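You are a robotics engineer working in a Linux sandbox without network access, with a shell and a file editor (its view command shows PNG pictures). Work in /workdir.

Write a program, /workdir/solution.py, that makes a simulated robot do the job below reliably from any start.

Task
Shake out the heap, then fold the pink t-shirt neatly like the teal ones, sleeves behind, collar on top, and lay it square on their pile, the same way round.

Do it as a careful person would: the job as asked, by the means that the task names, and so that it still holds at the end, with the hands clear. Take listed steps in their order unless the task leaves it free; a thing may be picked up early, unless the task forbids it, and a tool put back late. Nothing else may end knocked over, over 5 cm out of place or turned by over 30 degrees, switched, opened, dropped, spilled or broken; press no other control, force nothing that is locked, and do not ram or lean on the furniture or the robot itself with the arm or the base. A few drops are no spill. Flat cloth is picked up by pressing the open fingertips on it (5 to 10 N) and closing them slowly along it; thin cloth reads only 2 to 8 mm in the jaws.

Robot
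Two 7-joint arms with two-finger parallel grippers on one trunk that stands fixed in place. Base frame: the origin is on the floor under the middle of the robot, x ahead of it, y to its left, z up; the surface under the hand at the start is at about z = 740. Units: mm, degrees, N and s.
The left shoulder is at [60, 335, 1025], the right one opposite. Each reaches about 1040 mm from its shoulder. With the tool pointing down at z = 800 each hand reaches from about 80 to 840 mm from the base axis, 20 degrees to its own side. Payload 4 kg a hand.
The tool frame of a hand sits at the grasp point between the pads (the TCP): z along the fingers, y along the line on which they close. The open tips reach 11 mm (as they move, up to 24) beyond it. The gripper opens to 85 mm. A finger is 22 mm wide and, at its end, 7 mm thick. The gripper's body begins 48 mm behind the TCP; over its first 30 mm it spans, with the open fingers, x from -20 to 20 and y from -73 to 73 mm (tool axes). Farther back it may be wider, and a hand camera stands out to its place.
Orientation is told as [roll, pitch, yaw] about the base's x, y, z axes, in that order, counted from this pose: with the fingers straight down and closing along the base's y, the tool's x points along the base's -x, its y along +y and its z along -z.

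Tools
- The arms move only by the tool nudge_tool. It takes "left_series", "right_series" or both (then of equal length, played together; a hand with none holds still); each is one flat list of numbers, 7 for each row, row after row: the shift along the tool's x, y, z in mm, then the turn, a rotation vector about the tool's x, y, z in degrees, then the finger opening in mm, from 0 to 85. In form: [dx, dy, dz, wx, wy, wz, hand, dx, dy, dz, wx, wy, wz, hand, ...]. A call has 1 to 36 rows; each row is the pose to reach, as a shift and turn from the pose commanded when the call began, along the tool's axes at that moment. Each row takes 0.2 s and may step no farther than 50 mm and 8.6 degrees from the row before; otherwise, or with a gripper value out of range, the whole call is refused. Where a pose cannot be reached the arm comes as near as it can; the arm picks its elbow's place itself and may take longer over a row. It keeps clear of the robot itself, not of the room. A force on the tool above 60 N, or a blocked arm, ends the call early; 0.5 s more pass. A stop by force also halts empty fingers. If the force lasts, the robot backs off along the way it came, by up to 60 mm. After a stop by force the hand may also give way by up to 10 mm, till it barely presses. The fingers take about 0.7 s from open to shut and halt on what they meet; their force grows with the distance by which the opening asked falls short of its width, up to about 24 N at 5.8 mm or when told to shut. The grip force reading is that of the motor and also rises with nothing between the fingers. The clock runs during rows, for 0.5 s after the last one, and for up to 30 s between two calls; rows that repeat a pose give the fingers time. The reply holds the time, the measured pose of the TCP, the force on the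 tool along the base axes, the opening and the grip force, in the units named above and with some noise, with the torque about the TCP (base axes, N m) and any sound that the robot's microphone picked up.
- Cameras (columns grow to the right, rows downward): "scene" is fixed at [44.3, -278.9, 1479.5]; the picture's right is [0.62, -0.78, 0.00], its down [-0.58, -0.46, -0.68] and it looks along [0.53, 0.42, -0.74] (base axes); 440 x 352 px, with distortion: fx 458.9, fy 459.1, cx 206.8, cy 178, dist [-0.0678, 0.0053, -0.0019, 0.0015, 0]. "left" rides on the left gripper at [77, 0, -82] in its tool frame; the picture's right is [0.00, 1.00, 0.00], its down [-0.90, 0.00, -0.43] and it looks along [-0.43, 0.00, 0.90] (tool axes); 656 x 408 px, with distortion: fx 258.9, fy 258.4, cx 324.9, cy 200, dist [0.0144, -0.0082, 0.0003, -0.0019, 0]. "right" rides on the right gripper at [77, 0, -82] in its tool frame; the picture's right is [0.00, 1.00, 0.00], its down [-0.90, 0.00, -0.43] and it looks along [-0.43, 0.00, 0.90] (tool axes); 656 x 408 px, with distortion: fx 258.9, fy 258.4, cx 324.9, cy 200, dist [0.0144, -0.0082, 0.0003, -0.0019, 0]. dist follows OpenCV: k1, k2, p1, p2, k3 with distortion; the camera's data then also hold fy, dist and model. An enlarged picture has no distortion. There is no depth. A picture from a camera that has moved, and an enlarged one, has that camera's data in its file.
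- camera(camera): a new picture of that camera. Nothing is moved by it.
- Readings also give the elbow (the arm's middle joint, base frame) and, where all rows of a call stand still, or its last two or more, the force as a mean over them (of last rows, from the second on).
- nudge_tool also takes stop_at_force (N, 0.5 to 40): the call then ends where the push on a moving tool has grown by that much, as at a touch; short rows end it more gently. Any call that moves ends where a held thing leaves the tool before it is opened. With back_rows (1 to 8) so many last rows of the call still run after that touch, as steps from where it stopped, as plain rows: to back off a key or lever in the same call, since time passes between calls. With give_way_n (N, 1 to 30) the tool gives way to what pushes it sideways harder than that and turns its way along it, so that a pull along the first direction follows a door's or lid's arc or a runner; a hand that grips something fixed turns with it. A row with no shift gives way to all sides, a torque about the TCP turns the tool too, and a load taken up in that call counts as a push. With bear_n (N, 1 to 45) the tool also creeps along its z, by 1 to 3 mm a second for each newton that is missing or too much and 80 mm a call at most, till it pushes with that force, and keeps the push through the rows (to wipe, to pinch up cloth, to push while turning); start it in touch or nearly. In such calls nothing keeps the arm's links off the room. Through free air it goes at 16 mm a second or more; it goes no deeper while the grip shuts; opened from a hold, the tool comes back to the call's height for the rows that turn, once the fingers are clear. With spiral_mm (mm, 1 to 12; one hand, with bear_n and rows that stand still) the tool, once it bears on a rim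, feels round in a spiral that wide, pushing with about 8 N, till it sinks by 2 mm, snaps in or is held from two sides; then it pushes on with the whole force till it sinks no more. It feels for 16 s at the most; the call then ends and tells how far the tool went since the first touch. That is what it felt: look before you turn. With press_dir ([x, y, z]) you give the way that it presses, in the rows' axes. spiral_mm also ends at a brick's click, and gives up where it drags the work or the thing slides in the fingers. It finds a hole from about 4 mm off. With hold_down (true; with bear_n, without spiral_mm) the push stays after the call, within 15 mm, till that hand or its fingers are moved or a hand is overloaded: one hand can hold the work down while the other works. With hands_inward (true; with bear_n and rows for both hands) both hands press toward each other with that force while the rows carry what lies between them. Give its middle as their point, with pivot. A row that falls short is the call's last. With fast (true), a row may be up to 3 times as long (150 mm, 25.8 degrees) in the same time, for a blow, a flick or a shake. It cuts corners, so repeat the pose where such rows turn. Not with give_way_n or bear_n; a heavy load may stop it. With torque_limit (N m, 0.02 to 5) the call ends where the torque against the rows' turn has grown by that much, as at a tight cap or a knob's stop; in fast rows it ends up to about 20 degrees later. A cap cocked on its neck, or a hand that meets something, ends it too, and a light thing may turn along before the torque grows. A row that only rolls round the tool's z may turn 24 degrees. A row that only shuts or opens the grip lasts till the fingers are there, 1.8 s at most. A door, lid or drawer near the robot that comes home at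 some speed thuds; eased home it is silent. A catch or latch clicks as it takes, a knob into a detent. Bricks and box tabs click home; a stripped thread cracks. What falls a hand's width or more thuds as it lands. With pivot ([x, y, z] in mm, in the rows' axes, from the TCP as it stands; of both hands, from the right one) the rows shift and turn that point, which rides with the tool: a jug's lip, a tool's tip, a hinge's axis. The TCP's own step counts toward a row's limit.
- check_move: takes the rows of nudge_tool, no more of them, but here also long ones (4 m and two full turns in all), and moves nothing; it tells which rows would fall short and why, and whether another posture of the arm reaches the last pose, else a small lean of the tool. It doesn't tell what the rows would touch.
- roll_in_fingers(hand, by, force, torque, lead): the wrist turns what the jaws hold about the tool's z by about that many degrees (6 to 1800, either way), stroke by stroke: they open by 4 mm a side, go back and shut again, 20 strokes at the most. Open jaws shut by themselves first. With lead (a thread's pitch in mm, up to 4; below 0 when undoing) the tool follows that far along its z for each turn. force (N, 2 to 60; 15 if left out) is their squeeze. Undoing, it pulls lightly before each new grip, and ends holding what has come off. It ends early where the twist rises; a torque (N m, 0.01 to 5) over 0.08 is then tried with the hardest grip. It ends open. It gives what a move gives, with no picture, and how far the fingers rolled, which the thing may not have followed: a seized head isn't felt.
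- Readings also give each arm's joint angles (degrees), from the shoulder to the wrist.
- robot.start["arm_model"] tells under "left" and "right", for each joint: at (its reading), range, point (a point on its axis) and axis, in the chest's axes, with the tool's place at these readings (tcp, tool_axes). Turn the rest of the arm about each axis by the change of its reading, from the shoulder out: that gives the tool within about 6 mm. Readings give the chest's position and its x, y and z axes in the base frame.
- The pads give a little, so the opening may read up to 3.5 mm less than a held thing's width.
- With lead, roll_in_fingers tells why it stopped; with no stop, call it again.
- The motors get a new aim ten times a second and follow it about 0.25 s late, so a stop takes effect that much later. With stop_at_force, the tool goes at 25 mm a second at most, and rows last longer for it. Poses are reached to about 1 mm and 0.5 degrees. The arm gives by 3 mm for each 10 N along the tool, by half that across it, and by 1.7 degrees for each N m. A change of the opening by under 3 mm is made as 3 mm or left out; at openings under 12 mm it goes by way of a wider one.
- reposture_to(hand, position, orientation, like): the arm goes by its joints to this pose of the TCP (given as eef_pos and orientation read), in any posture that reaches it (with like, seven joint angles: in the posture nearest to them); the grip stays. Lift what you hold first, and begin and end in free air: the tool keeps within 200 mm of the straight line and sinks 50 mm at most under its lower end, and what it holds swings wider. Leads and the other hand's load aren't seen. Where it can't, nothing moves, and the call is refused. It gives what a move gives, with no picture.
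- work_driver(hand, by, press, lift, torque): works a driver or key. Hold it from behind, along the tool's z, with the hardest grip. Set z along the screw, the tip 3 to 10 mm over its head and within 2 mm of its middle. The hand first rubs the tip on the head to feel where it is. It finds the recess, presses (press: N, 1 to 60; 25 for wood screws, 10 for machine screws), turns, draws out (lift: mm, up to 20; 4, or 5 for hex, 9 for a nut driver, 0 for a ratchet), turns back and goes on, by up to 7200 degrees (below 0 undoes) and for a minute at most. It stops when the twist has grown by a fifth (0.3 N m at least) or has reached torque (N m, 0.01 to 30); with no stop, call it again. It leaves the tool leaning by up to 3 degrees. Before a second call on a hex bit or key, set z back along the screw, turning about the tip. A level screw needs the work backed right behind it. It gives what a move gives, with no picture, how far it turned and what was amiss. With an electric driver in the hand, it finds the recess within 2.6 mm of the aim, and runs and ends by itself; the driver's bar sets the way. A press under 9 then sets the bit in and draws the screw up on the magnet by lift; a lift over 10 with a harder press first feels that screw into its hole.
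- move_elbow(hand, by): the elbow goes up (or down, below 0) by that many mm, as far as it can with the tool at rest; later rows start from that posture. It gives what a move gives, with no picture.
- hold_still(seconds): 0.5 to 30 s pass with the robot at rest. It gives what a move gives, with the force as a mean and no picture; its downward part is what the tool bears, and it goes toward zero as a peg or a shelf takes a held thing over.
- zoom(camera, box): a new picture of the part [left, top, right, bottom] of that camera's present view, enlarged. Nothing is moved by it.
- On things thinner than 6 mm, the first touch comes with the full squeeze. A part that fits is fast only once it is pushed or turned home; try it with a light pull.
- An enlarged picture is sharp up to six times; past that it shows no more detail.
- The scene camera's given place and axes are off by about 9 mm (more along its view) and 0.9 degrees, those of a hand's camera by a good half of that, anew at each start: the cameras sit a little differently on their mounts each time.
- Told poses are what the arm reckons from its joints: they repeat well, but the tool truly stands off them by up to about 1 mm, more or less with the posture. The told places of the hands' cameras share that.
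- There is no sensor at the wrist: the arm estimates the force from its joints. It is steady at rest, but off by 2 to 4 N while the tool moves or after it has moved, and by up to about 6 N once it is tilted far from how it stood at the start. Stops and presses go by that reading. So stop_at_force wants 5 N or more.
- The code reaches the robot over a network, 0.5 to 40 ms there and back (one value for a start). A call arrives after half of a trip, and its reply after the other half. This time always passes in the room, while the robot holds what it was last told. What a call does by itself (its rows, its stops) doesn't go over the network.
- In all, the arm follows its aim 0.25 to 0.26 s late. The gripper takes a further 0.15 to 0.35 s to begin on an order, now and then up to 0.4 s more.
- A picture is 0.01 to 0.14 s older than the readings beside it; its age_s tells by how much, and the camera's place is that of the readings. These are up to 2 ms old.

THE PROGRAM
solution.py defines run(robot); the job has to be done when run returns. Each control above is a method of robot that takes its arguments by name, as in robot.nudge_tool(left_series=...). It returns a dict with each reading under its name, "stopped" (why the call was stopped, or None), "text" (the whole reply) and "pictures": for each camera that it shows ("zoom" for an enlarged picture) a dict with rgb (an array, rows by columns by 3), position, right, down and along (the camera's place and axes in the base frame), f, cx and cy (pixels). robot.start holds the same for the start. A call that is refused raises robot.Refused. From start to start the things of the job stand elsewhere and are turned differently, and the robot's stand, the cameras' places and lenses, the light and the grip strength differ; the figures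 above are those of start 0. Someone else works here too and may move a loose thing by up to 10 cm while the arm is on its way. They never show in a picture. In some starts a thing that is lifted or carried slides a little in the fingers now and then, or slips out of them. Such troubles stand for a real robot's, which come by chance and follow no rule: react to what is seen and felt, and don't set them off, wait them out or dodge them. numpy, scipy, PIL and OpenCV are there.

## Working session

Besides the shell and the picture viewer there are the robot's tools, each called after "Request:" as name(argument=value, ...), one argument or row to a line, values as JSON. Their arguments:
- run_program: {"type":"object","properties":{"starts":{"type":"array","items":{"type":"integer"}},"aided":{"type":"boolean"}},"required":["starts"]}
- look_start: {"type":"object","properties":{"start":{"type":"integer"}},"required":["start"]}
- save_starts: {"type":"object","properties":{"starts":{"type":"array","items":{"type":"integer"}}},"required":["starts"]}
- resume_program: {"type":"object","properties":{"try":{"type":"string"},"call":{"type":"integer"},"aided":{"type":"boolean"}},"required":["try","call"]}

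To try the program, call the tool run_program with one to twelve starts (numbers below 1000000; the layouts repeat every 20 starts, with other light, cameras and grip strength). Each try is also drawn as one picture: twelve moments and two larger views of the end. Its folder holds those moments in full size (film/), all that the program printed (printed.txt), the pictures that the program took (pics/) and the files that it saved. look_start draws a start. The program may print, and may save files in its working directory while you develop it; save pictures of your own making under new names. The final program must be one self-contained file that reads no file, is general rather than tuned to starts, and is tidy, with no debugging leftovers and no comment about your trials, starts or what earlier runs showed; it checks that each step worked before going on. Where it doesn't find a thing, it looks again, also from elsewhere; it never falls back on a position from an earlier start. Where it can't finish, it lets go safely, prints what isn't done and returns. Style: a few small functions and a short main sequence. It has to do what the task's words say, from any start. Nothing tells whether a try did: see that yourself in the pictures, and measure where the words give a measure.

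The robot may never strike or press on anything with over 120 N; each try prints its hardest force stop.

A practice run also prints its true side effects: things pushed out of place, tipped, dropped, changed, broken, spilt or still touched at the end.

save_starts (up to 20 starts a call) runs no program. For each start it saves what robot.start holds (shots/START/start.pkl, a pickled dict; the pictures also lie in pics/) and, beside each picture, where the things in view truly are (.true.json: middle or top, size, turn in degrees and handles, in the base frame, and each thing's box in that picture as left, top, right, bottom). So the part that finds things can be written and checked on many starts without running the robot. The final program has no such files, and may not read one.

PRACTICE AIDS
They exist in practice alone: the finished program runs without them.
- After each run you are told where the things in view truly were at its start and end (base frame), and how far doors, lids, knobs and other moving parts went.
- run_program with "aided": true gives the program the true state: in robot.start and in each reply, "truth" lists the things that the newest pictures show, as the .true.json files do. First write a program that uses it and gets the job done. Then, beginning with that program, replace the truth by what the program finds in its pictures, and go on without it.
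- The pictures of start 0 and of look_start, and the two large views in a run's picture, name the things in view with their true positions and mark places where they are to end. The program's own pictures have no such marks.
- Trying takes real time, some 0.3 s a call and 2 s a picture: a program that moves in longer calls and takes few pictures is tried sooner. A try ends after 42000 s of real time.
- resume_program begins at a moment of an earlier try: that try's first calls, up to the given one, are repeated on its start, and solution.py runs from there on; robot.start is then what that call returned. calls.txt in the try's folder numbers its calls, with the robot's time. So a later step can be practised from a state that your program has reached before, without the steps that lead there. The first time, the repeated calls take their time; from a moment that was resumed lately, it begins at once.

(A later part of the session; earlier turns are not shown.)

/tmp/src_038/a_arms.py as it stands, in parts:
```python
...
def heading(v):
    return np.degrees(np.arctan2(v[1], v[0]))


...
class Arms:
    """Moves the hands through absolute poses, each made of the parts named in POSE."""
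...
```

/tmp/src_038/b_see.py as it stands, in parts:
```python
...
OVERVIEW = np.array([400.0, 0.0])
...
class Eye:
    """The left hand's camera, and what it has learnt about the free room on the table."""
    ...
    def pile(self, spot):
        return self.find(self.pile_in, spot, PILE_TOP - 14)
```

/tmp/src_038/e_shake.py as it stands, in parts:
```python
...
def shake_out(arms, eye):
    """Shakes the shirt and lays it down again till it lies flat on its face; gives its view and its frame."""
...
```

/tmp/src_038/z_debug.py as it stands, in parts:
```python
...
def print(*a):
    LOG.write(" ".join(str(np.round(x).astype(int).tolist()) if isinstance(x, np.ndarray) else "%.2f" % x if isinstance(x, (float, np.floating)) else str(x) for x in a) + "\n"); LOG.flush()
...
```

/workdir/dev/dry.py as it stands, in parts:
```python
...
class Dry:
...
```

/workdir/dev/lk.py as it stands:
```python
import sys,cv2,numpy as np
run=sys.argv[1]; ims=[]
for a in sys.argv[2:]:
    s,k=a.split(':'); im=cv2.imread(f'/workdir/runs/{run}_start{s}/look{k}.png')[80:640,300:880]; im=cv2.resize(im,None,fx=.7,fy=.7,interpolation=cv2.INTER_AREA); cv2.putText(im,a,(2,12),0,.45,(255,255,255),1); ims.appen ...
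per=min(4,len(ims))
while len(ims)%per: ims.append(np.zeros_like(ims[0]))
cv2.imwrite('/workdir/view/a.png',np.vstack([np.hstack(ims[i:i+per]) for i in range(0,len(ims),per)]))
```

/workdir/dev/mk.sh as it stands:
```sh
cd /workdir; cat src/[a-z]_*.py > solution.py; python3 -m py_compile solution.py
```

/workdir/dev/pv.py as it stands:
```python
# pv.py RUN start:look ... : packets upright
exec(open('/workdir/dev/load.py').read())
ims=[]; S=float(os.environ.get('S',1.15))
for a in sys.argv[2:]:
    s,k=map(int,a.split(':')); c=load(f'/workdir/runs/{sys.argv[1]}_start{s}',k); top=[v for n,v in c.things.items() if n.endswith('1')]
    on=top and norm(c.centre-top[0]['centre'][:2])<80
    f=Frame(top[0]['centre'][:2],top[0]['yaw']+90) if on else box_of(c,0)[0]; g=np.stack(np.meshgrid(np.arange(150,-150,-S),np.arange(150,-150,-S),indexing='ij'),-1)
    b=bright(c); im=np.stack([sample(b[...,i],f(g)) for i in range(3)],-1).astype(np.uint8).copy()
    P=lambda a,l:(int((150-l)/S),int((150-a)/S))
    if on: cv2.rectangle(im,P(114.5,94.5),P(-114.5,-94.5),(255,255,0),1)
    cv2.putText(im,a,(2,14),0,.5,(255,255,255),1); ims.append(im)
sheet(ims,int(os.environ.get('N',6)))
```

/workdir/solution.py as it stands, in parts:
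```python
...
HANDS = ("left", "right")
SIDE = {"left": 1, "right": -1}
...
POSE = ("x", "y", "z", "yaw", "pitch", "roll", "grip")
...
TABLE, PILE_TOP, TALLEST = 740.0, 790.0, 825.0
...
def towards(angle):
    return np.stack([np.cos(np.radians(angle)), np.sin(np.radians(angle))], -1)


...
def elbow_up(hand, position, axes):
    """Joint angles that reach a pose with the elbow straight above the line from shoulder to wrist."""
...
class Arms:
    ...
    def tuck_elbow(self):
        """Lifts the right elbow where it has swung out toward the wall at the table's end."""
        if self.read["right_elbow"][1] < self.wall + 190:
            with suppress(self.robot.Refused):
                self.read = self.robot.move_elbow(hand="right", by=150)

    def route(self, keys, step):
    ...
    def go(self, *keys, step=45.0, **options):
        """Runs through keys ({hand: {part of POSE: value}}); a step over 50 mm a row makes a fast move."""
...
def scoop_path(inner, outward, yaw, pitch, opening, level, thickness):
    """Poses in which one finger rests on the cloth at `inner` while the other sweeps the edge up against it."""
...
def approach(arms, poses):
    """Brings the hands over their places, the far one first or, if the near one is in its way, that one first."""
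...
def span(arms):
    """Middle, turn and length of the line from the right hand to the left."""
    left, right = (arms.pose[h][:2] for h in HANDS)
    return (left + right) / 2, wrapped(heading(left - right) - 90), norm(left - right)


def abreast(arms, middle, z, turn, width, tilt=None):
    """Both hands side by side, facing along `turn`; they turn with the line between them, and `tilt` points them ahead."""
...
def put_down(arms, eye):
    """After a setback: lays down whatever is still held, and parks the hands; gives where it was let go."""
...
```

View /workdir/view/b.png

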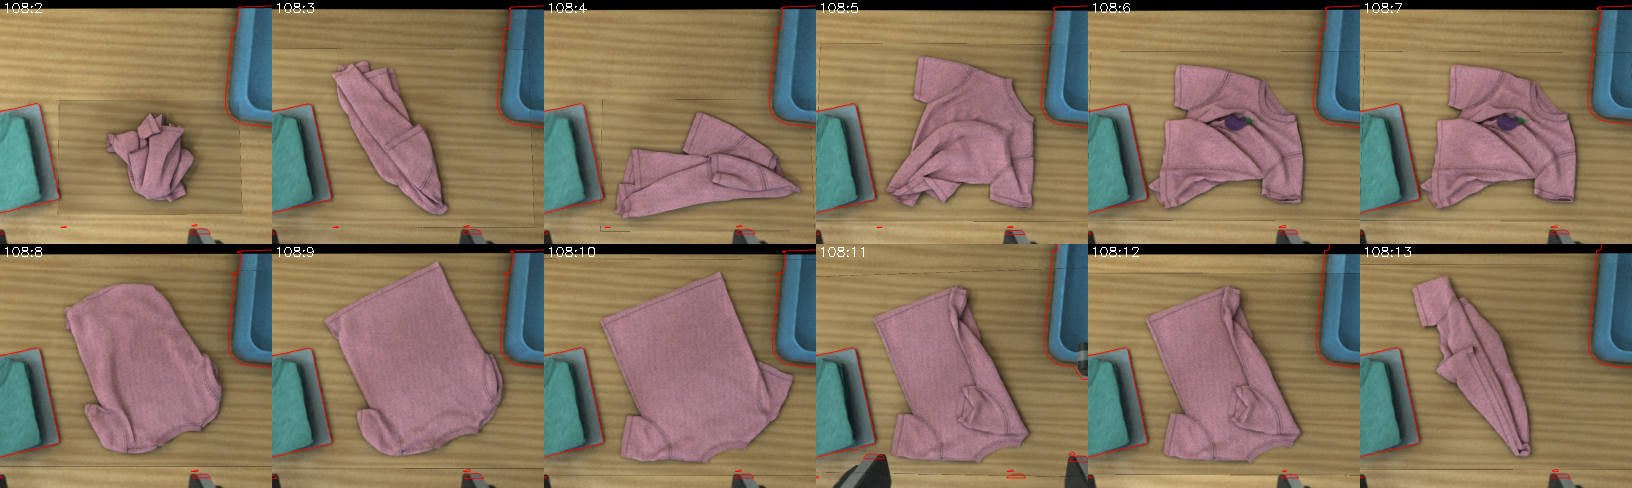

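View /workdir/view/c.png

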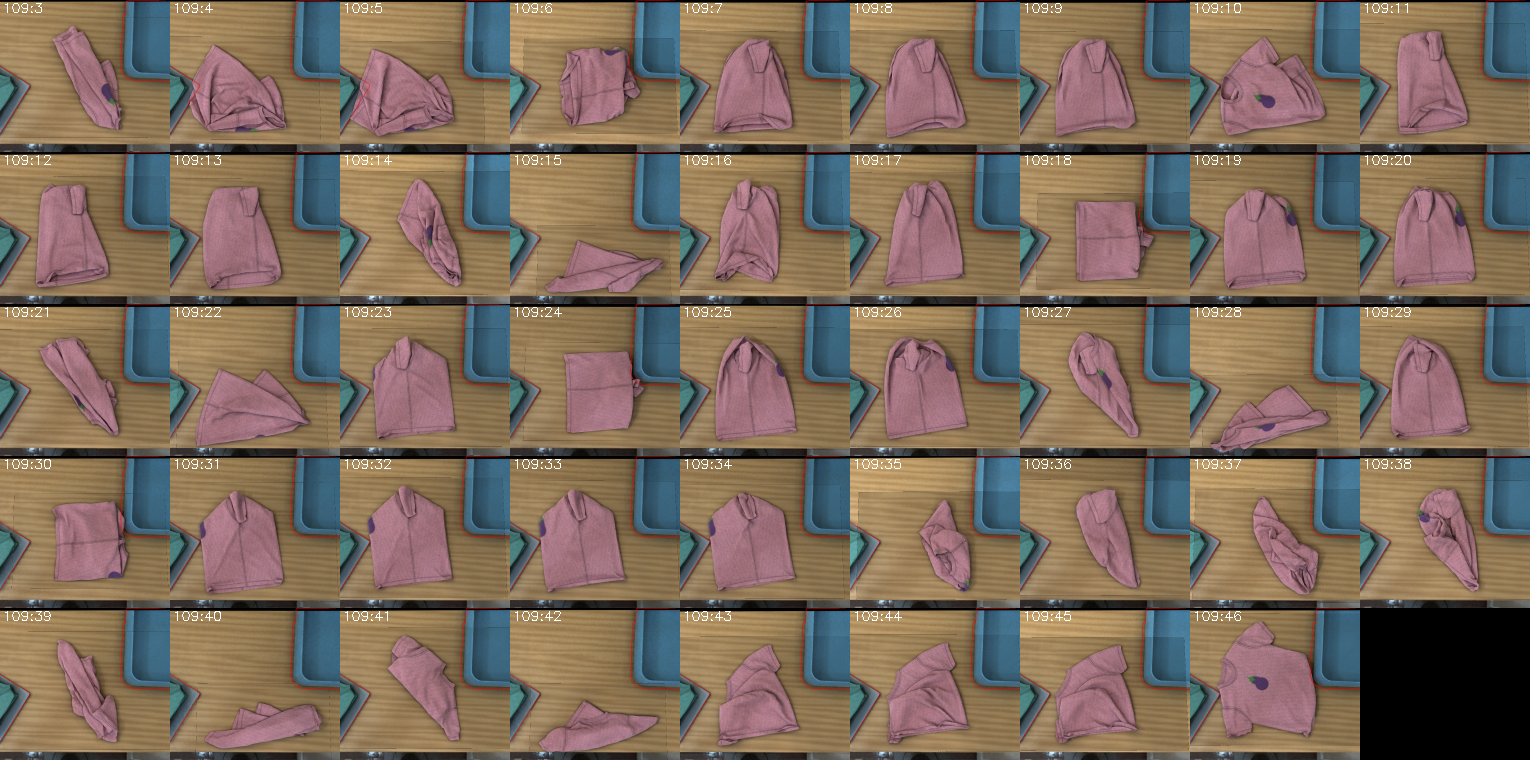

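View /workdir/view/a.png

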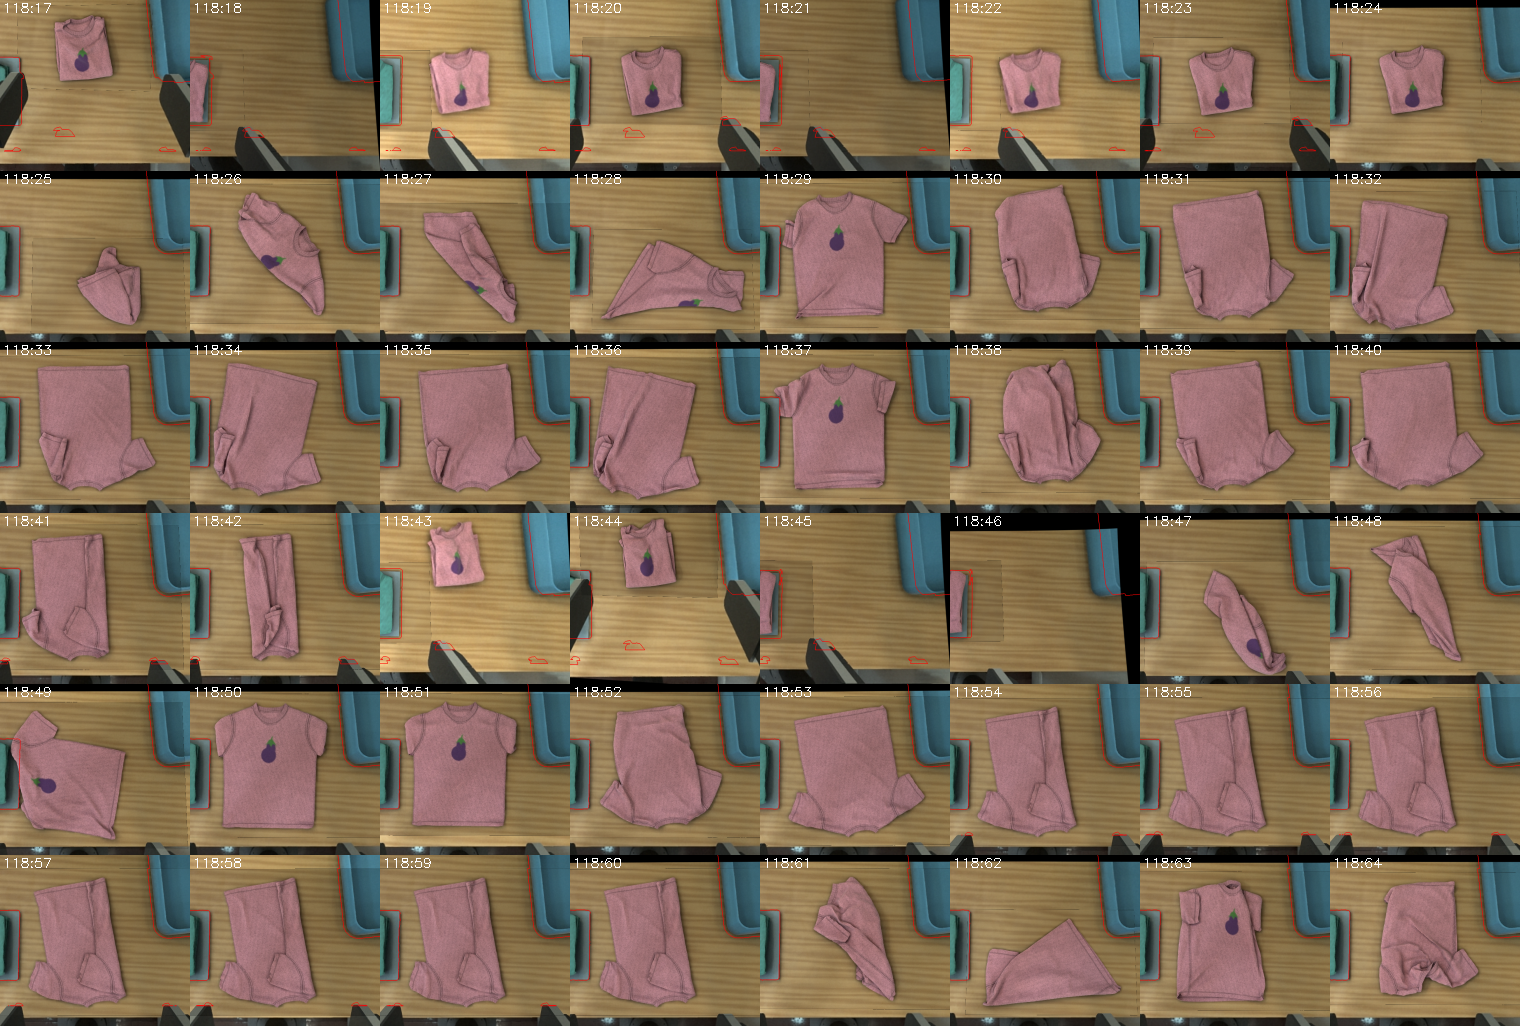

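```bash
cd /workdir && cat > dev/d4.py <<'E'
exec(open('/workdir/dev/dry.py').read())
class Out(Exception): pass
d,a0,a1=f'/workdir/runs/{sys.argv[1]}_start{sys.argv[2]}',int(sys.argv[3]),int(sys.argv[4])
_t=take_hold
def take_hold(*a):
    h=_t(*a); print('   =',h); return h
_sc=scoop
def scoop(a,g,*x,**k):
    print(a1-len(a.robot.files)," ".join(f"{h} {np.round(v[0]).astype(int).tolist()} {int(heading(v[1]))} {[round(v[2]),v[3]]}" for h,v in g.items()),end=''); _sc(a,g,*x,**k)
_f=Eye.find
def find(s,*a):
    if not s.arms.robot.files: raise Out
    return _f(s,*a)
Eye.find=find
_n=Dry.nudge_tool
Dry.nudge_tool=lambda s,bear_n=None,**k:_n(s,**k)
r=Dry([f'{d}/look{k}.pkl' for k in [1,*range(a0,a1+1)]]); a=Arms(r); e=Eye(a); e.error=r.L['error']; e.pile(OVERVIEW)
try: shake_out(a,e); print('FLAT')
except (Out,Setback): print()
E
python3 dev/d4.py 038 108 2 10; python3 dev/d4.py 038 109 2 25;  python3 dev/d4.py 038 109 26 46; python3 dev/d4.py 038 118 24 40; awk '{printf "%s:%.1f%s ", $1,$2-p,substr($4,1,1); p=$2} /zoom/{n++; print "-> look " n-2}' runs/038_start118/calls.txt | sed -n '27,42p;57,59p'
```

```text
2 right [475, -9] 41 [-229, 0]   = one
3 left [651, 103] 130 [41, 0] right [322, -154] 130 [-139, 0]   = tips
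4 left [298, 76] 50 [140, -18] right [523, -122] 50 [-40, 6]   = tips
5 left [352, 66] 75 [166, -6] right [670, -4] 75 [-14, -6]   = hem
6 left [629, -72] -50 [30, -12] right [489, -223] -50 [-140, 30]   = shoulders
7 left [629, -68] -46 [34, -12] right [497, -225] -46 [-136, 24]   = shoulders
8 left [644, 99] 16 [106, 0] right [699, -91] 16 [-84, 18]   = hem
9 left [326, 6] -152 [117, 0] right [466, -282] -152 [-63, 0]   = shoulders
FLAT
2 right [547, -60] -72 [-162, 0]   = one
3 left [570, -106] -81 [8, 0] right [323, -170] -81 [-172, 0]   = hem
4 left [336, 115] -177 [92, 0] right [343, -168] -177 [-88, 0]   = hem
5 left [344, 172] 72 [183, 0] right [613, 130] 72 [-7, -12]   = turn
6 left [344, 16] 92 [182, 0] right [612, 24] 92 [2, -6]   = hem
7 left [330, 135] -175 [94, 0] right [351, -152] -175 [-86, 0]   = hem
8 left [311, 123] -169 [101, 0] right [364, -163] -169 [-79, 0]   = hem
9 left [652, -35] -69 [21, -6] right [345, -151] -69 [-159, 0]   = tips
10 left [576, -103] -64 [26, -6] right [371, -230] -64 [-154, 6]   = hem
11 left [327, 114] -172 [98, 0] right [364, -131] -172 [-82, 0]   = hem
12 left [320, 119] -170 [100, 0] right [364, -136] -170 [-80, 0]   = hem
13 right [658, 84] 40 [-210, 30]   = one
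14 left [699, -17] -70 [20, -18] right [304, -166] -70 [-160, -6]   = tips
15 left [282, 110] 54 [144, 0] right [451, -11] 54 [-36, 18]   = hem
16 left [348, 125] 177 [87, 12] right [341, -75] 177 [-93, 12]   = hem
17 left [323, 126] -173 [97, 0] right [359, -159] -173 [-83, 0]   = turn
18 left [333, 24] 91 [182, 0] right [617, 33] 91 [2, -6]   = hem
19 left [314, 119] -170 [99, 0] right [354, -164] -170 [-81, 0]   = hem
20 right [668, 50] 20 [-79, 30]   = one
21 left [656, 95] 131 [42, 0] right [331, -189] 131 [-138, 0]   = tips
22 left [272, 149] 73 [163, -6] right [550, 61] 73 [-17, 0]   = hem
23 left [319, 119] -173 [97, 0] right [353, -162] -173 [-83, 0]   = turn
24 left [331, 24] 92 [183, 0] right [618, 37] 92 [3, -6]   = hem
25 left [314, 119] -173 [97, 0] right [346, -169] -173 [-83, 0]   = hem

26 right [359, -165] -125 [-216, 0]   = one
27 left [695, 36] -62 [28, -6] right [307, -165] -62 [-152, 0]   = tips
28 left [477, -101] -39 [50, 18] right [360, -251] -39 [-130, 6]   = hem
29 left [323, 122] -171 [99, 0] right [354, -142] -171 [-81, 0]   = turn
30 left [347, 35] 91 [181, 0] right [612, 38] 91 [1, -6]   = hem
31 left [310, 119] -173 [97, 0] right [343, -148] -173 [-83, 0]   = hem
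32 left [327, 128] -172 [97, 0] right [362, -149] -172 [-83, 0]   = hem
33 right [671, 29] 15 [-264, -18]   = one
34 left [322, 120] -170 [99, 0] right [367, -163] -170 [-81, 0]   = hem
35 left [365, -91] 81 [172, 0] right [636, -114] 81 [-8, -6]   = tips
36 left [405, -67] 78 [169, 0] right [678, -102] 78 [-11, -6]   = tips
37 left [644, 4] -65 [25, 0] right [287, -166] -65 [-155, -6]   = tips
38 right [674, -82] -32 [-122, 0]   = one
39 left [694, 25] 120 [30, 0] right [317, -186] 120 [-150, 0]   = tips
40 right [426, -89] 30 [-240, 0]   = one
41 left [696, 35] -62 [28, -12] right [309, -170] -62 [-152, 0]   = tips
42 left [278, 138] 42 [133, -6] right [432, -31] 42 [-47, 12]   = hem
43 left [309, 118] -168 [101, 0] right [370, -178] -168 [-79, 0]   = hem
44 left [319, 115] -169 [100, 0] right [375, -180] -169 [-80, 0]   = hem
45 left [663, -98] -78 [12, -18] right [346, -163] -78 [-168, 0]   = tips
46 left [451, 120] 79 [200, 24] right [654, 97] 79 [-10, -18]   = shoulders

24 right [447, 43] 143 [-126, 0]   = one
25 right [534, -113] -46 [-137, 0]   = one
26 left [655, -59] -60 [30, -18] right [477, -159] -60 [-140, 30]   = shoulders
27 left [675, 99] 123 [34, 0] right [416, -88] 123 [-146, 0]   = tips
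28 left [303, 141] 57 [148, 0] right [549, -22] 57 [-32, 0]   = hem
29 left [685, 118] 7 [97, 0] right [711, -85] 7 [-83, 24]   = shoulders
30 left [368, 25] -168 [101, 0] right [418, -212] -168 [-79, 0]   = shoulders
32 left [354, 186] 170 [80, 0] right [324, -103] 170 [-100, 0]   = shoulders
34 left [385, 179] 165 [76, 0] right [335, -108] 165 [-104, 0]   = shoulders
36 left [714, 137] -12 [88, 6] right [653, -150] -12 [-102, 0]   = hem
37 left [693, 112] 2 [93, 0] right [704, -91] 2 [-87, 18]   = shoulders
38 left [366, 15] -173 [97, 0] right [435, -222] -173 [-83, 0]   = shoulders
FLAT
346:4.6r 347:2.5r 348:1.2n 349:2.7n 350:3.3n 351:1.7n 352:3.3n 353:1.9n 354:1.1n 355:2.2r 356:4.3r 357:1.5n 358:0.0c 359:0.7z -> look 25
360:4.7r 361:2.1r 362:1.2n 363:2.7n 364:3.2n 365:1.4n 366:4.1n 367:1.7n 368:0.9n 369:3.0r 370:4.2r 371:0.8n 372:0.0c 373:0.6z -> look 26
374:5.0r 375:5.3r 376:4.5r 377:1.2n 378:2.8n 379:3.1m 380:2.0n 381:1.5n 382:1.5n 383:3.9r 384:2.7m 385:4.0n 386:1.5n 387:3.2n 388:1.8n 389:0.9n 390:2.4r 391:5.0r 392:1.3n 393:0.0c 394:0.7z -> look 27
395:4.9r 396:6.1r 397:2.0r 398:1.2n 399:3.2n 400:2.5n 401:1.8n 402:1.4n 403:4.0n 404:1.8n 405:0.8m 406:1.1n 407:0.9n 408:4.5r 409:6.4r 410:4.3r 411:1.3n 412:0.0c 413:0.7z -> look 28
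414:5.1r 415:6.7r 416:2.7r 417:1.3n 418:3.2n 419:3.3n 420:1.8n 421:1.4n 422:3.5n 423:2.6n 424:0.8n 425:1.1n 426:3.5r 427:4.2r 428:4.3r 429:1.3n 430:0.0c 431:0.6z -> look 29
432:5.2r 433:5.5r 434:3.4r 435:1.4n 436:2.7n 437:3.5n 438:2.0n 439:2.4n 440:3.0n 441:2.5n 442:1.2m 443:0.9n 444:1.1n 445:3.6r 446:6.4r 447:4.3r 448:1.5n 449:0.0c 450:0.6z -> look 30
451:5.2r 452:5.2r 453:3.3r 454:1.2n 455:3.2n 456:2.8n 457:2.8n 458:1.7n 459:2.6n 460:2.5n 461:0.9n 462:0.9n 463:3.1r 464:5.6r 465:4.2r 466:1.6n 467:0.0c 468:0.6z -> look 31
469:4.5r 470:2.4r 471:1.4n 472:3.6n 473:0.9n 474:2.7r 475:4.4r 476:0.7n 477:0.0c 478:0.7z -> look 32
479:5.0r 480:3.7r 481:2.8r 482:1.4n 483:2.7n 484:2.9n 485:1.9n 486:2.5n 487:3.4n 488:2.4n 489:1.1n 490:1.5n 491:2.5r 492:5.1r 493:4.2r 494:1.6n 495:0.0c 496:0.6z -> look 33
497:4.6r 498:2.5r 499:0.9n 500:3.3n 501:1.7n 502:3.4r 503:4.3r 504:0.7n 505:0.0c 506:0.6z -> look 34
507:5.1r 508:4.0r 509:2.7r 510:1.4n 511:2.7n 512:2.9n 513:2.7n 514:1.7n 515:2.7n 516:1.9n 517:0.9n 518:0.8n 519:2.6r 520:5.1r 521:4.3r 522:1.5n 523:0.0c 524:0.6z -> look 35
525:4.5r 526:2.5r 527:0.9n 528:3.5n 529:0.9n 530:2.8r 531:4.2r 532:0.8n 533:0.0c 534:0.7z -> look 36
535:5.3r 536:4.0r 537:4.2r 538:2.0n 539:2.8n 540:2.5n 541:1.7n 542:2.1n 543:3.0n 544:2.5n 545:0.8n 546:0.9n 547:3.0r 548:4.7r 549:4.3r 550:1.7n 551:0.0c 552:0.7z -> look 37
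553:5.2r 554:5.1r 555:3.6r 556:1.4n 557:2.7n 558:3.3n 559:2.7n 560:1.9n 561:2.9n 562:2.5n 563:1.2m 564:0.9n 565:1.1n 566:3.0r 567:6.5r 568:4.3r 569:1.7n 570:0.0c 571:0.6z -> look 38
572:5.5r 573:5.0r 574:3.4r 575:1.2n 576:2.7n 577:3.0n 578:2.8n 579:2.4n 580:2.6n 581:2.5n 582:1.0n 583:0.9n 584:3.5r 585:5.0r 586:4.3r 587:1.5n 588:0.0c 589:0.7z -> look 39
590:4.6r 591:2.4r 592:0.9n 593:3.3n 594:0.9n 595:2.6r 596:4.3r 597:0.7n 598:0.0c 599:0.7z -> look 40
808:4.5r 809:3.2r 810:3.6r 811:1.4n 812:2.5n 813:0.7n 814:2.2n 815:2.2n 816:1.5n 817:2.5r 818:2.8r 819:4.2r 820:1.5n 821:0.0c 822:0.6z -> look 55
823:4.5r 824:3.9r 825:3.7r 826:1.4n 827:2.6n 828:0.7n 829:1.9n 830:2.4n 831:1.7n 832:2.6r 833:2.0r 834:4.3r 835:1.5n 836:0.0c 837:0.7z -> look 56
838:4.6r 839:3.2r 840:3.6r 841:1.3n 842:2.5n 843:0.7n 844:2.3n 845:1.3n 846:1.5n 847:2.5r 848:2.7r 849:4.2r 850:1.5n 851:0.1c 852:0.6z -> look 57
```

```bash
cd /workdir && python3 dev/lk.py 038 118:54 118:55 118:57 118:60 107:21 107:23 108:10 108:11 && cp view/a.png view/b.png && N=4 python3 dev/pv.py 038 118:16 118:17 118:18 118:20 118:21 118:23 118:44 118:45
```

```text
(no output)
```

View /workdir/view/b.png

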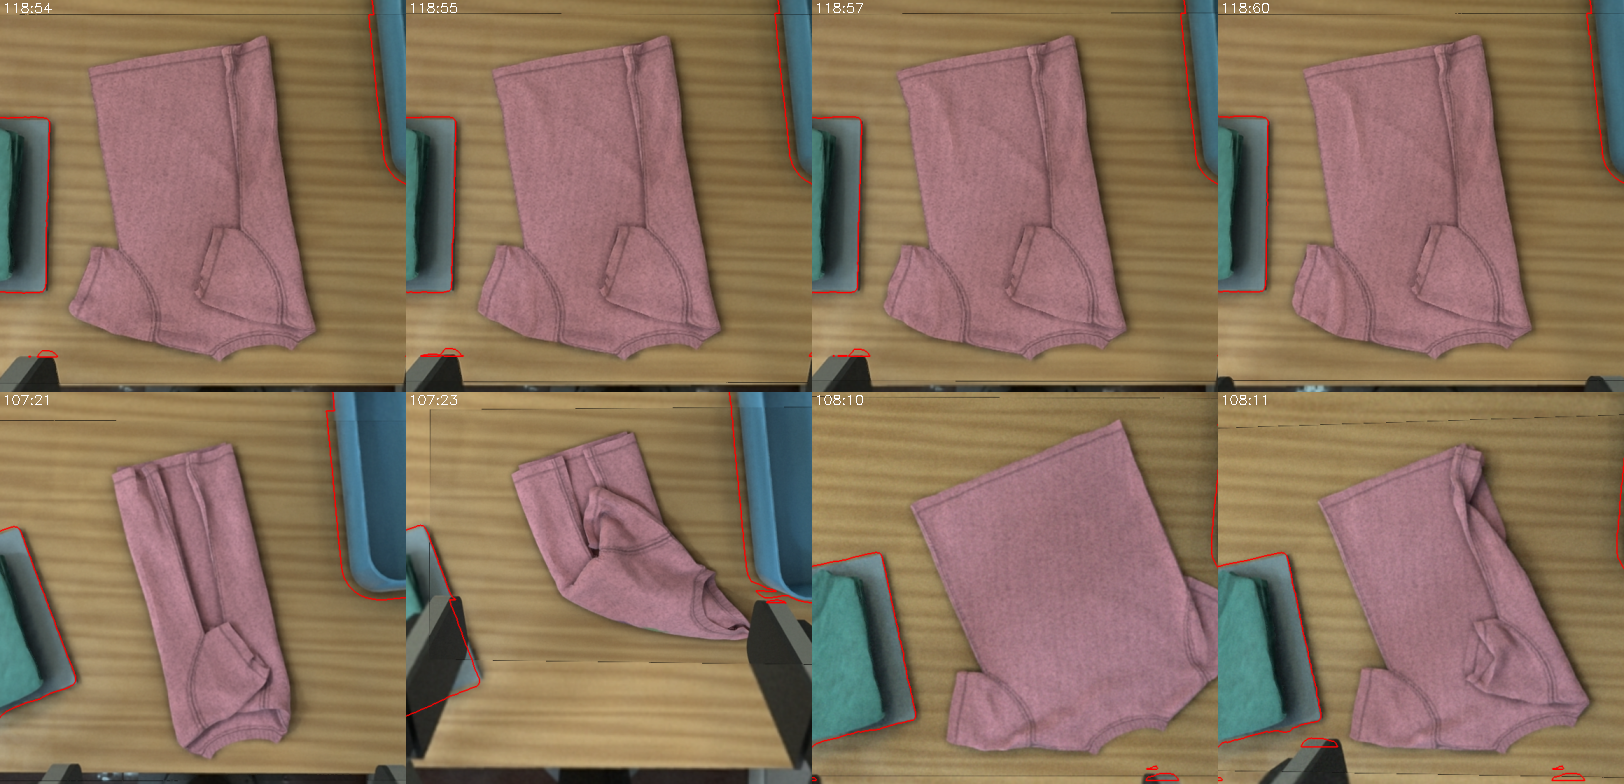

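View /workdir/view/a.png

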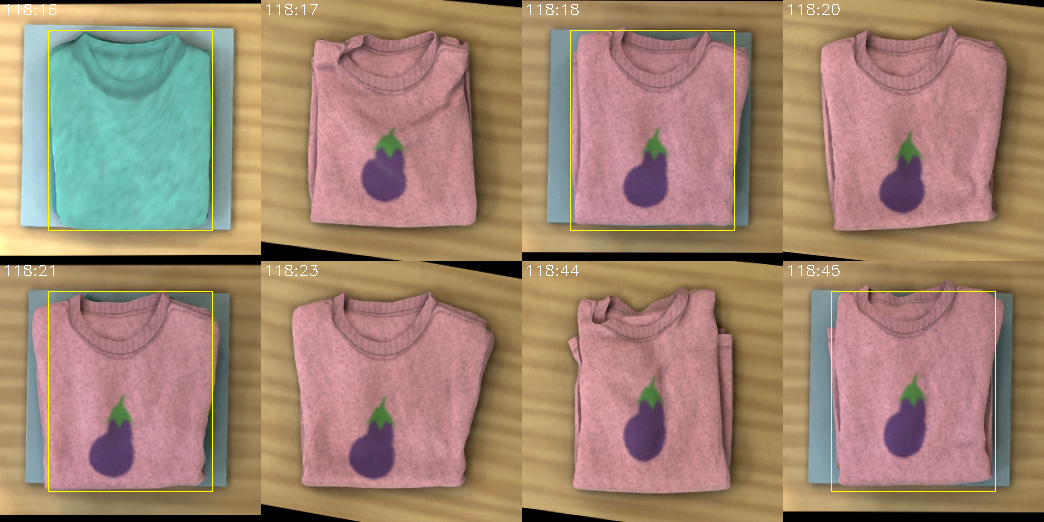

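```bash
cd /workdir && sh dev/mk.sh && cat >> solution.py <<'E'

def _run(robot):
    arms = Arms(robot); arms.wall = -599
    def tell(tag):
        print("NOTE", tag, *[x for h in HANDS for x in (ints(arms.read[h + "_joint angles"]), ints(arms.read[h + "_elbow"]))], ints(elbow_up("right", arms.pose["right"], arms.axes["right"])))
    grips = dict(left=(np.array([629., -72]), towards(-50), 30, -12), right=(np.array([489., -223]), towards(-50), -140, 30))
    for wall in (-599, -2000):
        arms.wall = wall
        try:
            paths = {h: scoop_path(*grip, 46, TABLE + 8, 0) for h, grip in grips.items()}
            approach(arms, {h: path[0] for h, path in paths.items()}); tell("approach")
            arms.go({h: {**path[0], "z": TABLE + 125} for h, path in paths.items()}, step=120); tell("865")
            arms.go({h: {**path[0], "z": path[0]["z"] + 15} for h, path in paths.items()}, *[dict(zip(paths, keys)) for keys in zip(*paths.values())]); tell("scoop")
            arms.tuck_elbow(); tell("tuck")
            (start, turn, width), middle, height = span(arms), np.array([520, -20]), 1200
            keys = [{h: dict(z=855 - 25 * SIDE[h] * np.sin(np.radians(turn))) for h in HANDS},
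                    abreast(arms, start * 0.8 + middle * 0.2, 930, turn * 0.55, width * 0.97), abreast(arms, middle, height, 0, width * 0.97, 50)]
            arms.wall = -2000
            for row in arms.route(keys, 100):
                arms.go({h: dict(zip(POSE, p)) for h, (p, _) in row.items()}, step=140); tell("row")
        except Setback as why:
            print("Setback", why); tell("stop")
        put_down(arms, None)
E
```

```text
(no output)
```

Request:
run_program(
  starts=[108],
  aided=true,
)

```text
start 108: the program ran to its end; ended at 89 s after 31 calls; force stops 0; side effects: none; picture: runs/039_start108/film.png
truly, at the start (base frame, mm): pink t-shirt middle [435.0, -99.0, 768.0], its own corners (two of the hem, then the upper outer ends) [[409.0, -160.0, 742.0], [499.0, -141.0, 742.0], [530.0, -115.0, 741.0], [348.0, -133.0, 741.0]], the middle of its top edge [468.0, -3.0, 742.0], 20% lying open; washing tub middle [692.0, -431.0, 780.0], turned 174.0 degrees; folded teal t-shirt middle [422.0, 273.0, 779.0], turned -77.0 degrees; folded teal t-shirt middle [433.0, 285.0, 758.0], turned -80.0 degrees; ironing pad middle [426.0, 279.0, 744.0], turned -78.0 degrees
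truly, at the end (base frame, mm): pink t-shirt middle [435.0, -99.0, 768.0], its own corners (two of the hem, then the upper outer ends) [[409.0, -160.0, 742.0], [499.0, -141.0, 742.0], [530.0, -115.0, 741.0], [348.0, -133.0, 741.0]], the middle of its top edge [468.0, -3.0, 742.0], 20% lying open; folded teal t-shirt middle [422.0, 273.0, 779.0], turned -77.0 degrees; folded teal t-shirt middle [433.0, 285.0, 758.0], turned -80.0 degrees; ironing pad middle [426.0, 279.0, 744.0], turned -78.0 degrees; washing tub middle [692.0, -431.0, 780.0], turned 174.0 degrees; napkin middle [643.0, 681.0, 769.0], its own corners [[746.0, 747.0, 749.0], [686.0, 652.0, 749.0], [660.0, 602.0, 778.0], [546.0, 800.0, 749.0]], 29% lying open; linen board middle [650.0, 690.0, 744.0], turned -90.0 degrees
```

```bash
cd /workdir && cut -c1-200 $(ls -d runs/* | tail -1)/log.txt
```

```text
  #1 rep t7+7.2 real10  l[470, 430, 1040] w85.3 F[-1, 0, 2] e359 q7=14
  #2 rep t15+7.4 real10  r[470, -290, 1040] w85.3 F[-1, 0, 0] e-325 q7=-5
  #3 rep t20+5.4 real10  l[636, -95, 930] w85.3 F[0, -1, 3] e101 q7=106
  #4 rep t25+5.2 real8  r[495, -248, 930] w85.3 F[0, -1, 2] e-345 q7=83
NOTE approach [40, 59, -3, 33, 14, 81, 106] [338, 101, 1242] [-5, 15, -2, 123, -48, 27, 84] [167, -345, 1432] [-2, 15, 0, 123, -48, 27, 83]
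  #5 nud t26+1.0 real2  l[637, -94, 866] w46.4 F[0, 0, 1] e89 q7=106 r[496, -247, 865] w46.4 F[-1, 0, 2] e-396 q7=99
NOTE 865 [40, 64, -3, 33, 14, 79, 106] [352, 89, 1208] [-20, 26, -22, 128, -61, 12, 100] [227, -396, 1405] [-2, 24, 0, 128, -76, 20, 114]
  #6 nud t29+2.9 real6  l[625, -75, 771] w0.0 F[0, 0, 3] e86 q7=103 r[480, -230, 772] w0.0 F[-1, -1, 2] e-543 q7=99
NOTE scoop [40, 66, -1, 48, 14, 64, 103] [356, 86, 1198] [-37, 55, -54, 133, -50, -25, 100] [327, -543, 1271] [1, 39, 0, 134, 49, -25, -10]
  #7 mov t33+4.0 real8  right hand out of reach, approached as far as the arm can: row 1 r[480, -231, 772] w0.0 F[0, -2, 0] e-393 q7=8
NOTE tuck [40, 66, -1, 48, 14, 64, 103] [356, 86, 1198] [-12, 40, -16, 134, 34, -18, 9] [324, -393, 1346] [1, 39, 0, 134, 49, -25, -10]
  #8 nud t35+1.6 real3  l[625, -74, 820] w0.0 F[0, -1, 2] e94 q7=103 r[480, -231, 805] w0.0 F[0, -2, 3] e-409 q7=5
NOTE row [40, 62, -2, 46, 14, 69, 104] [349, 94, 1220] [-18, 36, -23, 133, 36, -11, 5] [289, -409, 1369] [1, 33, 0, 134, 62, -21, -25]
  #9 nud t35+0.7 real2  l[625, -74, 870] w0.0 F[1, 1, 0] e101 q7=105 r[480, -231, 839] w0.0 F[-1, -1, 1] e-430 q7=1
NOTE row [40, 60, -2, 42, 14, 75, 105] [343, 101, 1236] [-26, 32, -34, 131, 38, -3, 2] [254, -431, 1384] [1, 27, 0, 132, -99, 19, 136]
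  #10 nud t38+2.4 real4  l[588, -31, 929] w0.0 F[1, -1, 1] e107 q7=91 r[504, -220, 932] w0.0 F[0, -1, 3] e-548 q7=25
NOTE row [44, 51, 9, 50, 5, 79, 91] [301, 108, 1289] [-51, 42, -74, 113, 33, 34, 26] [227, -549, 1343] [-3, 20, 0, 115, -45, 39, 97]
  #11 nud t39+1.6 real3  l[571, -4, 997] w0.0 F[0, 0, 3] e173 q7=88 r[508, -196, 997] w0.0 F[0, -2, 0] e-492 q7=22
NOTE row [42, 35, 8, 69, 4, 65, 88] [243, 173, 1370] [-51, 29, -79, 113, 31, 34, 22] [177, -492, 1395] [6, 10, 0, 115, -32, 34, 80]
  #12 nud t40+1.0 real3  l[554, 26, 1064] w0.0 F[1, 0, 3] e234 q7=83 r[512, -172, 1065] w0.0 F[0, -1, 1] e-436 q7=21
NOTE row [41, 21, 9, 82, 4, 53, 84] [177, 235, 1418] [-55, 18, -86, 111, 30, 34, 21] [120, -436, 1428] [16, 2, 0, 112, -12, 31, 58]
  #13 nud t41+1.0 real2  l[537, 54, 1132] w0.0 F[1, 0, 3] e289 q7=76 r[516, -148, 1133] w0.0 F[0, -1, 1] e-395 q7=17
NOTE row [43, 9, 11, 92, 7, 44, 76] [110, 290, 1441] [-69, 10, -102, 108, 34, 34, 17] [71, -395, 1441] [26, -3, 0, 110, 13, 30, 34]
  #14 nud t43+1.7 real3  l[520, 82, 1199] w0.0 F[1, 1, 2] e346 q7=59 r[520, -124, 1200] w0.0 F[-1, -1, 3] e-396 q7=4
NOTE row [46, -2, 11, 100, 20, 37, 59] [52, 346, 1445] [-78, 10, -120, 106, 51, 38, 4] [58, -396, 1441] [36, -6, 0, 107, 36, 33, 14]
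  #15 nud t45+1.7 real3  l[520, 83, 1199] w30.0 F[1, 0, 2] e346 q7=59 r[520, -124, 1200] w30.0 F[-1, -1, 3] e-396 q7=4
  #16 rep t48+3.4 real4  l[470, 429, 1039] w30.0 F[1, -2, 2] e363 q7=13
  #17 rep t54+6.0 real9  r[470, -291, 1040] w30.0 F[-1, -1, 1] e-326 q7=-5
  #18 rep t60+6.1 real9  l[637, -94, 931] w30.0 F[0, 1, 2] e97 q7=106
  #19 rep t66+5.2 real7  r[496, -248, 930] w30.0 F[1, -1, 3] e-341 q7=83
NOTE approach [41, 59, -1, 33, 13, 81, 107] [336, 98, 1242] [-3, 15, 0, 123, -48, 28, 84] [167, -341, 1432] [-2, 15, 0, 123, -48, 27, 83]
  #20 nud t67+1.7 real3  l[637, -94, 866] w45.9 F[0, 0, 3] e87 q7=106 r[496, -248, 865] w45.9 F[-1, 0, 2] e-395 q7=102
NOTE 865 [41, 64, -1, 34, 13, 78, 106] [350, 88, 1210] [-20, 26, -21, 128, -63, 12, 102] [228, -396, 1405] [-2, 24, 0, 128, -76, 20, 114]
  #21 nud t70+2.9 real4  l[625, -75, 771] w0.0 F[0, 1, 3] e87 q7=102 r[480, -230, 772] w0.0 F[-1, -2, 2] e-541 q7=99
NOTE scoop [40, 65, -1, 48, 14, 63, 103] [356, 88, 1200] [-37, 55, -53, 133, -50, -25, 99] [327, -541, 1272] [1, 39, 0, 134, 49, -25, -10]
NOTE tuck [40, 65, -1, 48, 14, 63, 103] [356, 88, 1200] [-37, 55, -53, 133, -50, -25, 99] [327, -541, 1272] [1, 39, 0, 134, 49, -25, -10]
  #22 nud t71+0.7 real1  l[625, -74, 820] w0.0 F[0, 2, 0] e95 q7=104 r[480, -231, 805] w0.0 F[-1, 0, 1] e-515 q7=102
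NOTE row [40, 62, -2, 46, 14, 68, 104] [349, 95, 1221] [-37, 46, -52, 132, -57, -17, 102] [296, -516, 1320] [1, 33, 0, 134, 62, -21, -25]
  #23 nud t72+1.6 real3  l[624, -74, 871] w0.0 F[0, 0, 3] e102 q7=105 r[480, -230, 839] w0.0 F[0, -3, 1] e-462 q7=105
NOTE row [40, 60, -2, 42, 14, 75, 105] [342, 102, 1238] [-32, 35, -43, 131, -65, -5, 106] [257, -463, 1372] [1, 27, 0, 132, -99, 19, 136]
  #24 nud t75+3.0 real6  l[588, -31, 930] w0.0 F[-1, 0, 3] e109 q7=91 r[504, -221, 930] w0.0 F[-1, -3, 1] e-369 q7=92
NOTE row [43, 51, 9, 50, 5, 79, 91] [302, 109, 1289] [-13, 21, -12, 114, -39, 37, 92] [203, -369, 1419] [-3, 20, 0, 115, -45, 39, 97]
  #25 nud t76+1.0 real2  l[571, -2, 997] w0.0 F[-1, 1, 2] e175 q7=88 r[508, -196, 998] w0.0 F[-1, -3, 1] e-340 q7=78
NOTE row [42, 35, 8, 69, 4, 64, 88] [243, 175, 1371] [-4, 10, -10, 114, -29, 34, 78] [131, -340, 1439] [6, 10, 0, 115, -32, 34, 80]
  #26 nud t78+1.6 real3  l[554, 25, 1065] w0.0 F[-2, 1, 2] e234 q7=84 r[512, -173, 1065] w0.0 F[-1, 1, 2] e-334 q7=59
NOTE row [41, 21, 8, 82, 4, 54, 84] [179, 235, 1417] [5, 2, -10, 113, -13, 30, 60] [74, -334, 1445] [16, 2, 0, 112, -12, 31, 58]
  #27 nud t79+1.1 real2  l[537, 54, 1132] w0.0 F[1, 0, 2] e291 q7=76 r[516, -148, 1132] w0.0 F[-1, -2, 0] e-339 q7=39
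NOTE row [42, 8, 10, 92, 7, 44, 77] [110, 292, 1441] [9, -3, -15, 110, 8, 30, 40] [37, -339, 1445] [26, -3, 0, 110, 13, 30, 34]
  #28 nud t80+1.1 real2  l[520, 83, 1200] w0.0 F[0, 2, 1] e344 q7=59 r[520, -124, 1200] w0.0 F[0, -1, 3] e-335 q7=25
NOTE row [45, -2, 10, 99, 20, 38, 60] [52, 345, 1445] [-2, -6, -32, 106, 24, 30, 25] [11, -335, 1443] [36, -6, 0, 107, 36, 33, 14]
  #29 nud t83+2.4 real3  l[520, 84, 1200] w30.0 F[0, 1, 2] e344 q7=59 r[520, -124, 1200] w30.0 F[0, -1, 2] e-335 q7=25
  #30 rep t86+3.4 real6  l[470, 431, 1040] w30.0 F[1, -1, 2] e362 q7=14
  #31 rep t89+3.0 real3  r[470, -290, 1039] w30.0 F[-1, 0, 1] e-324 q7=-5
```

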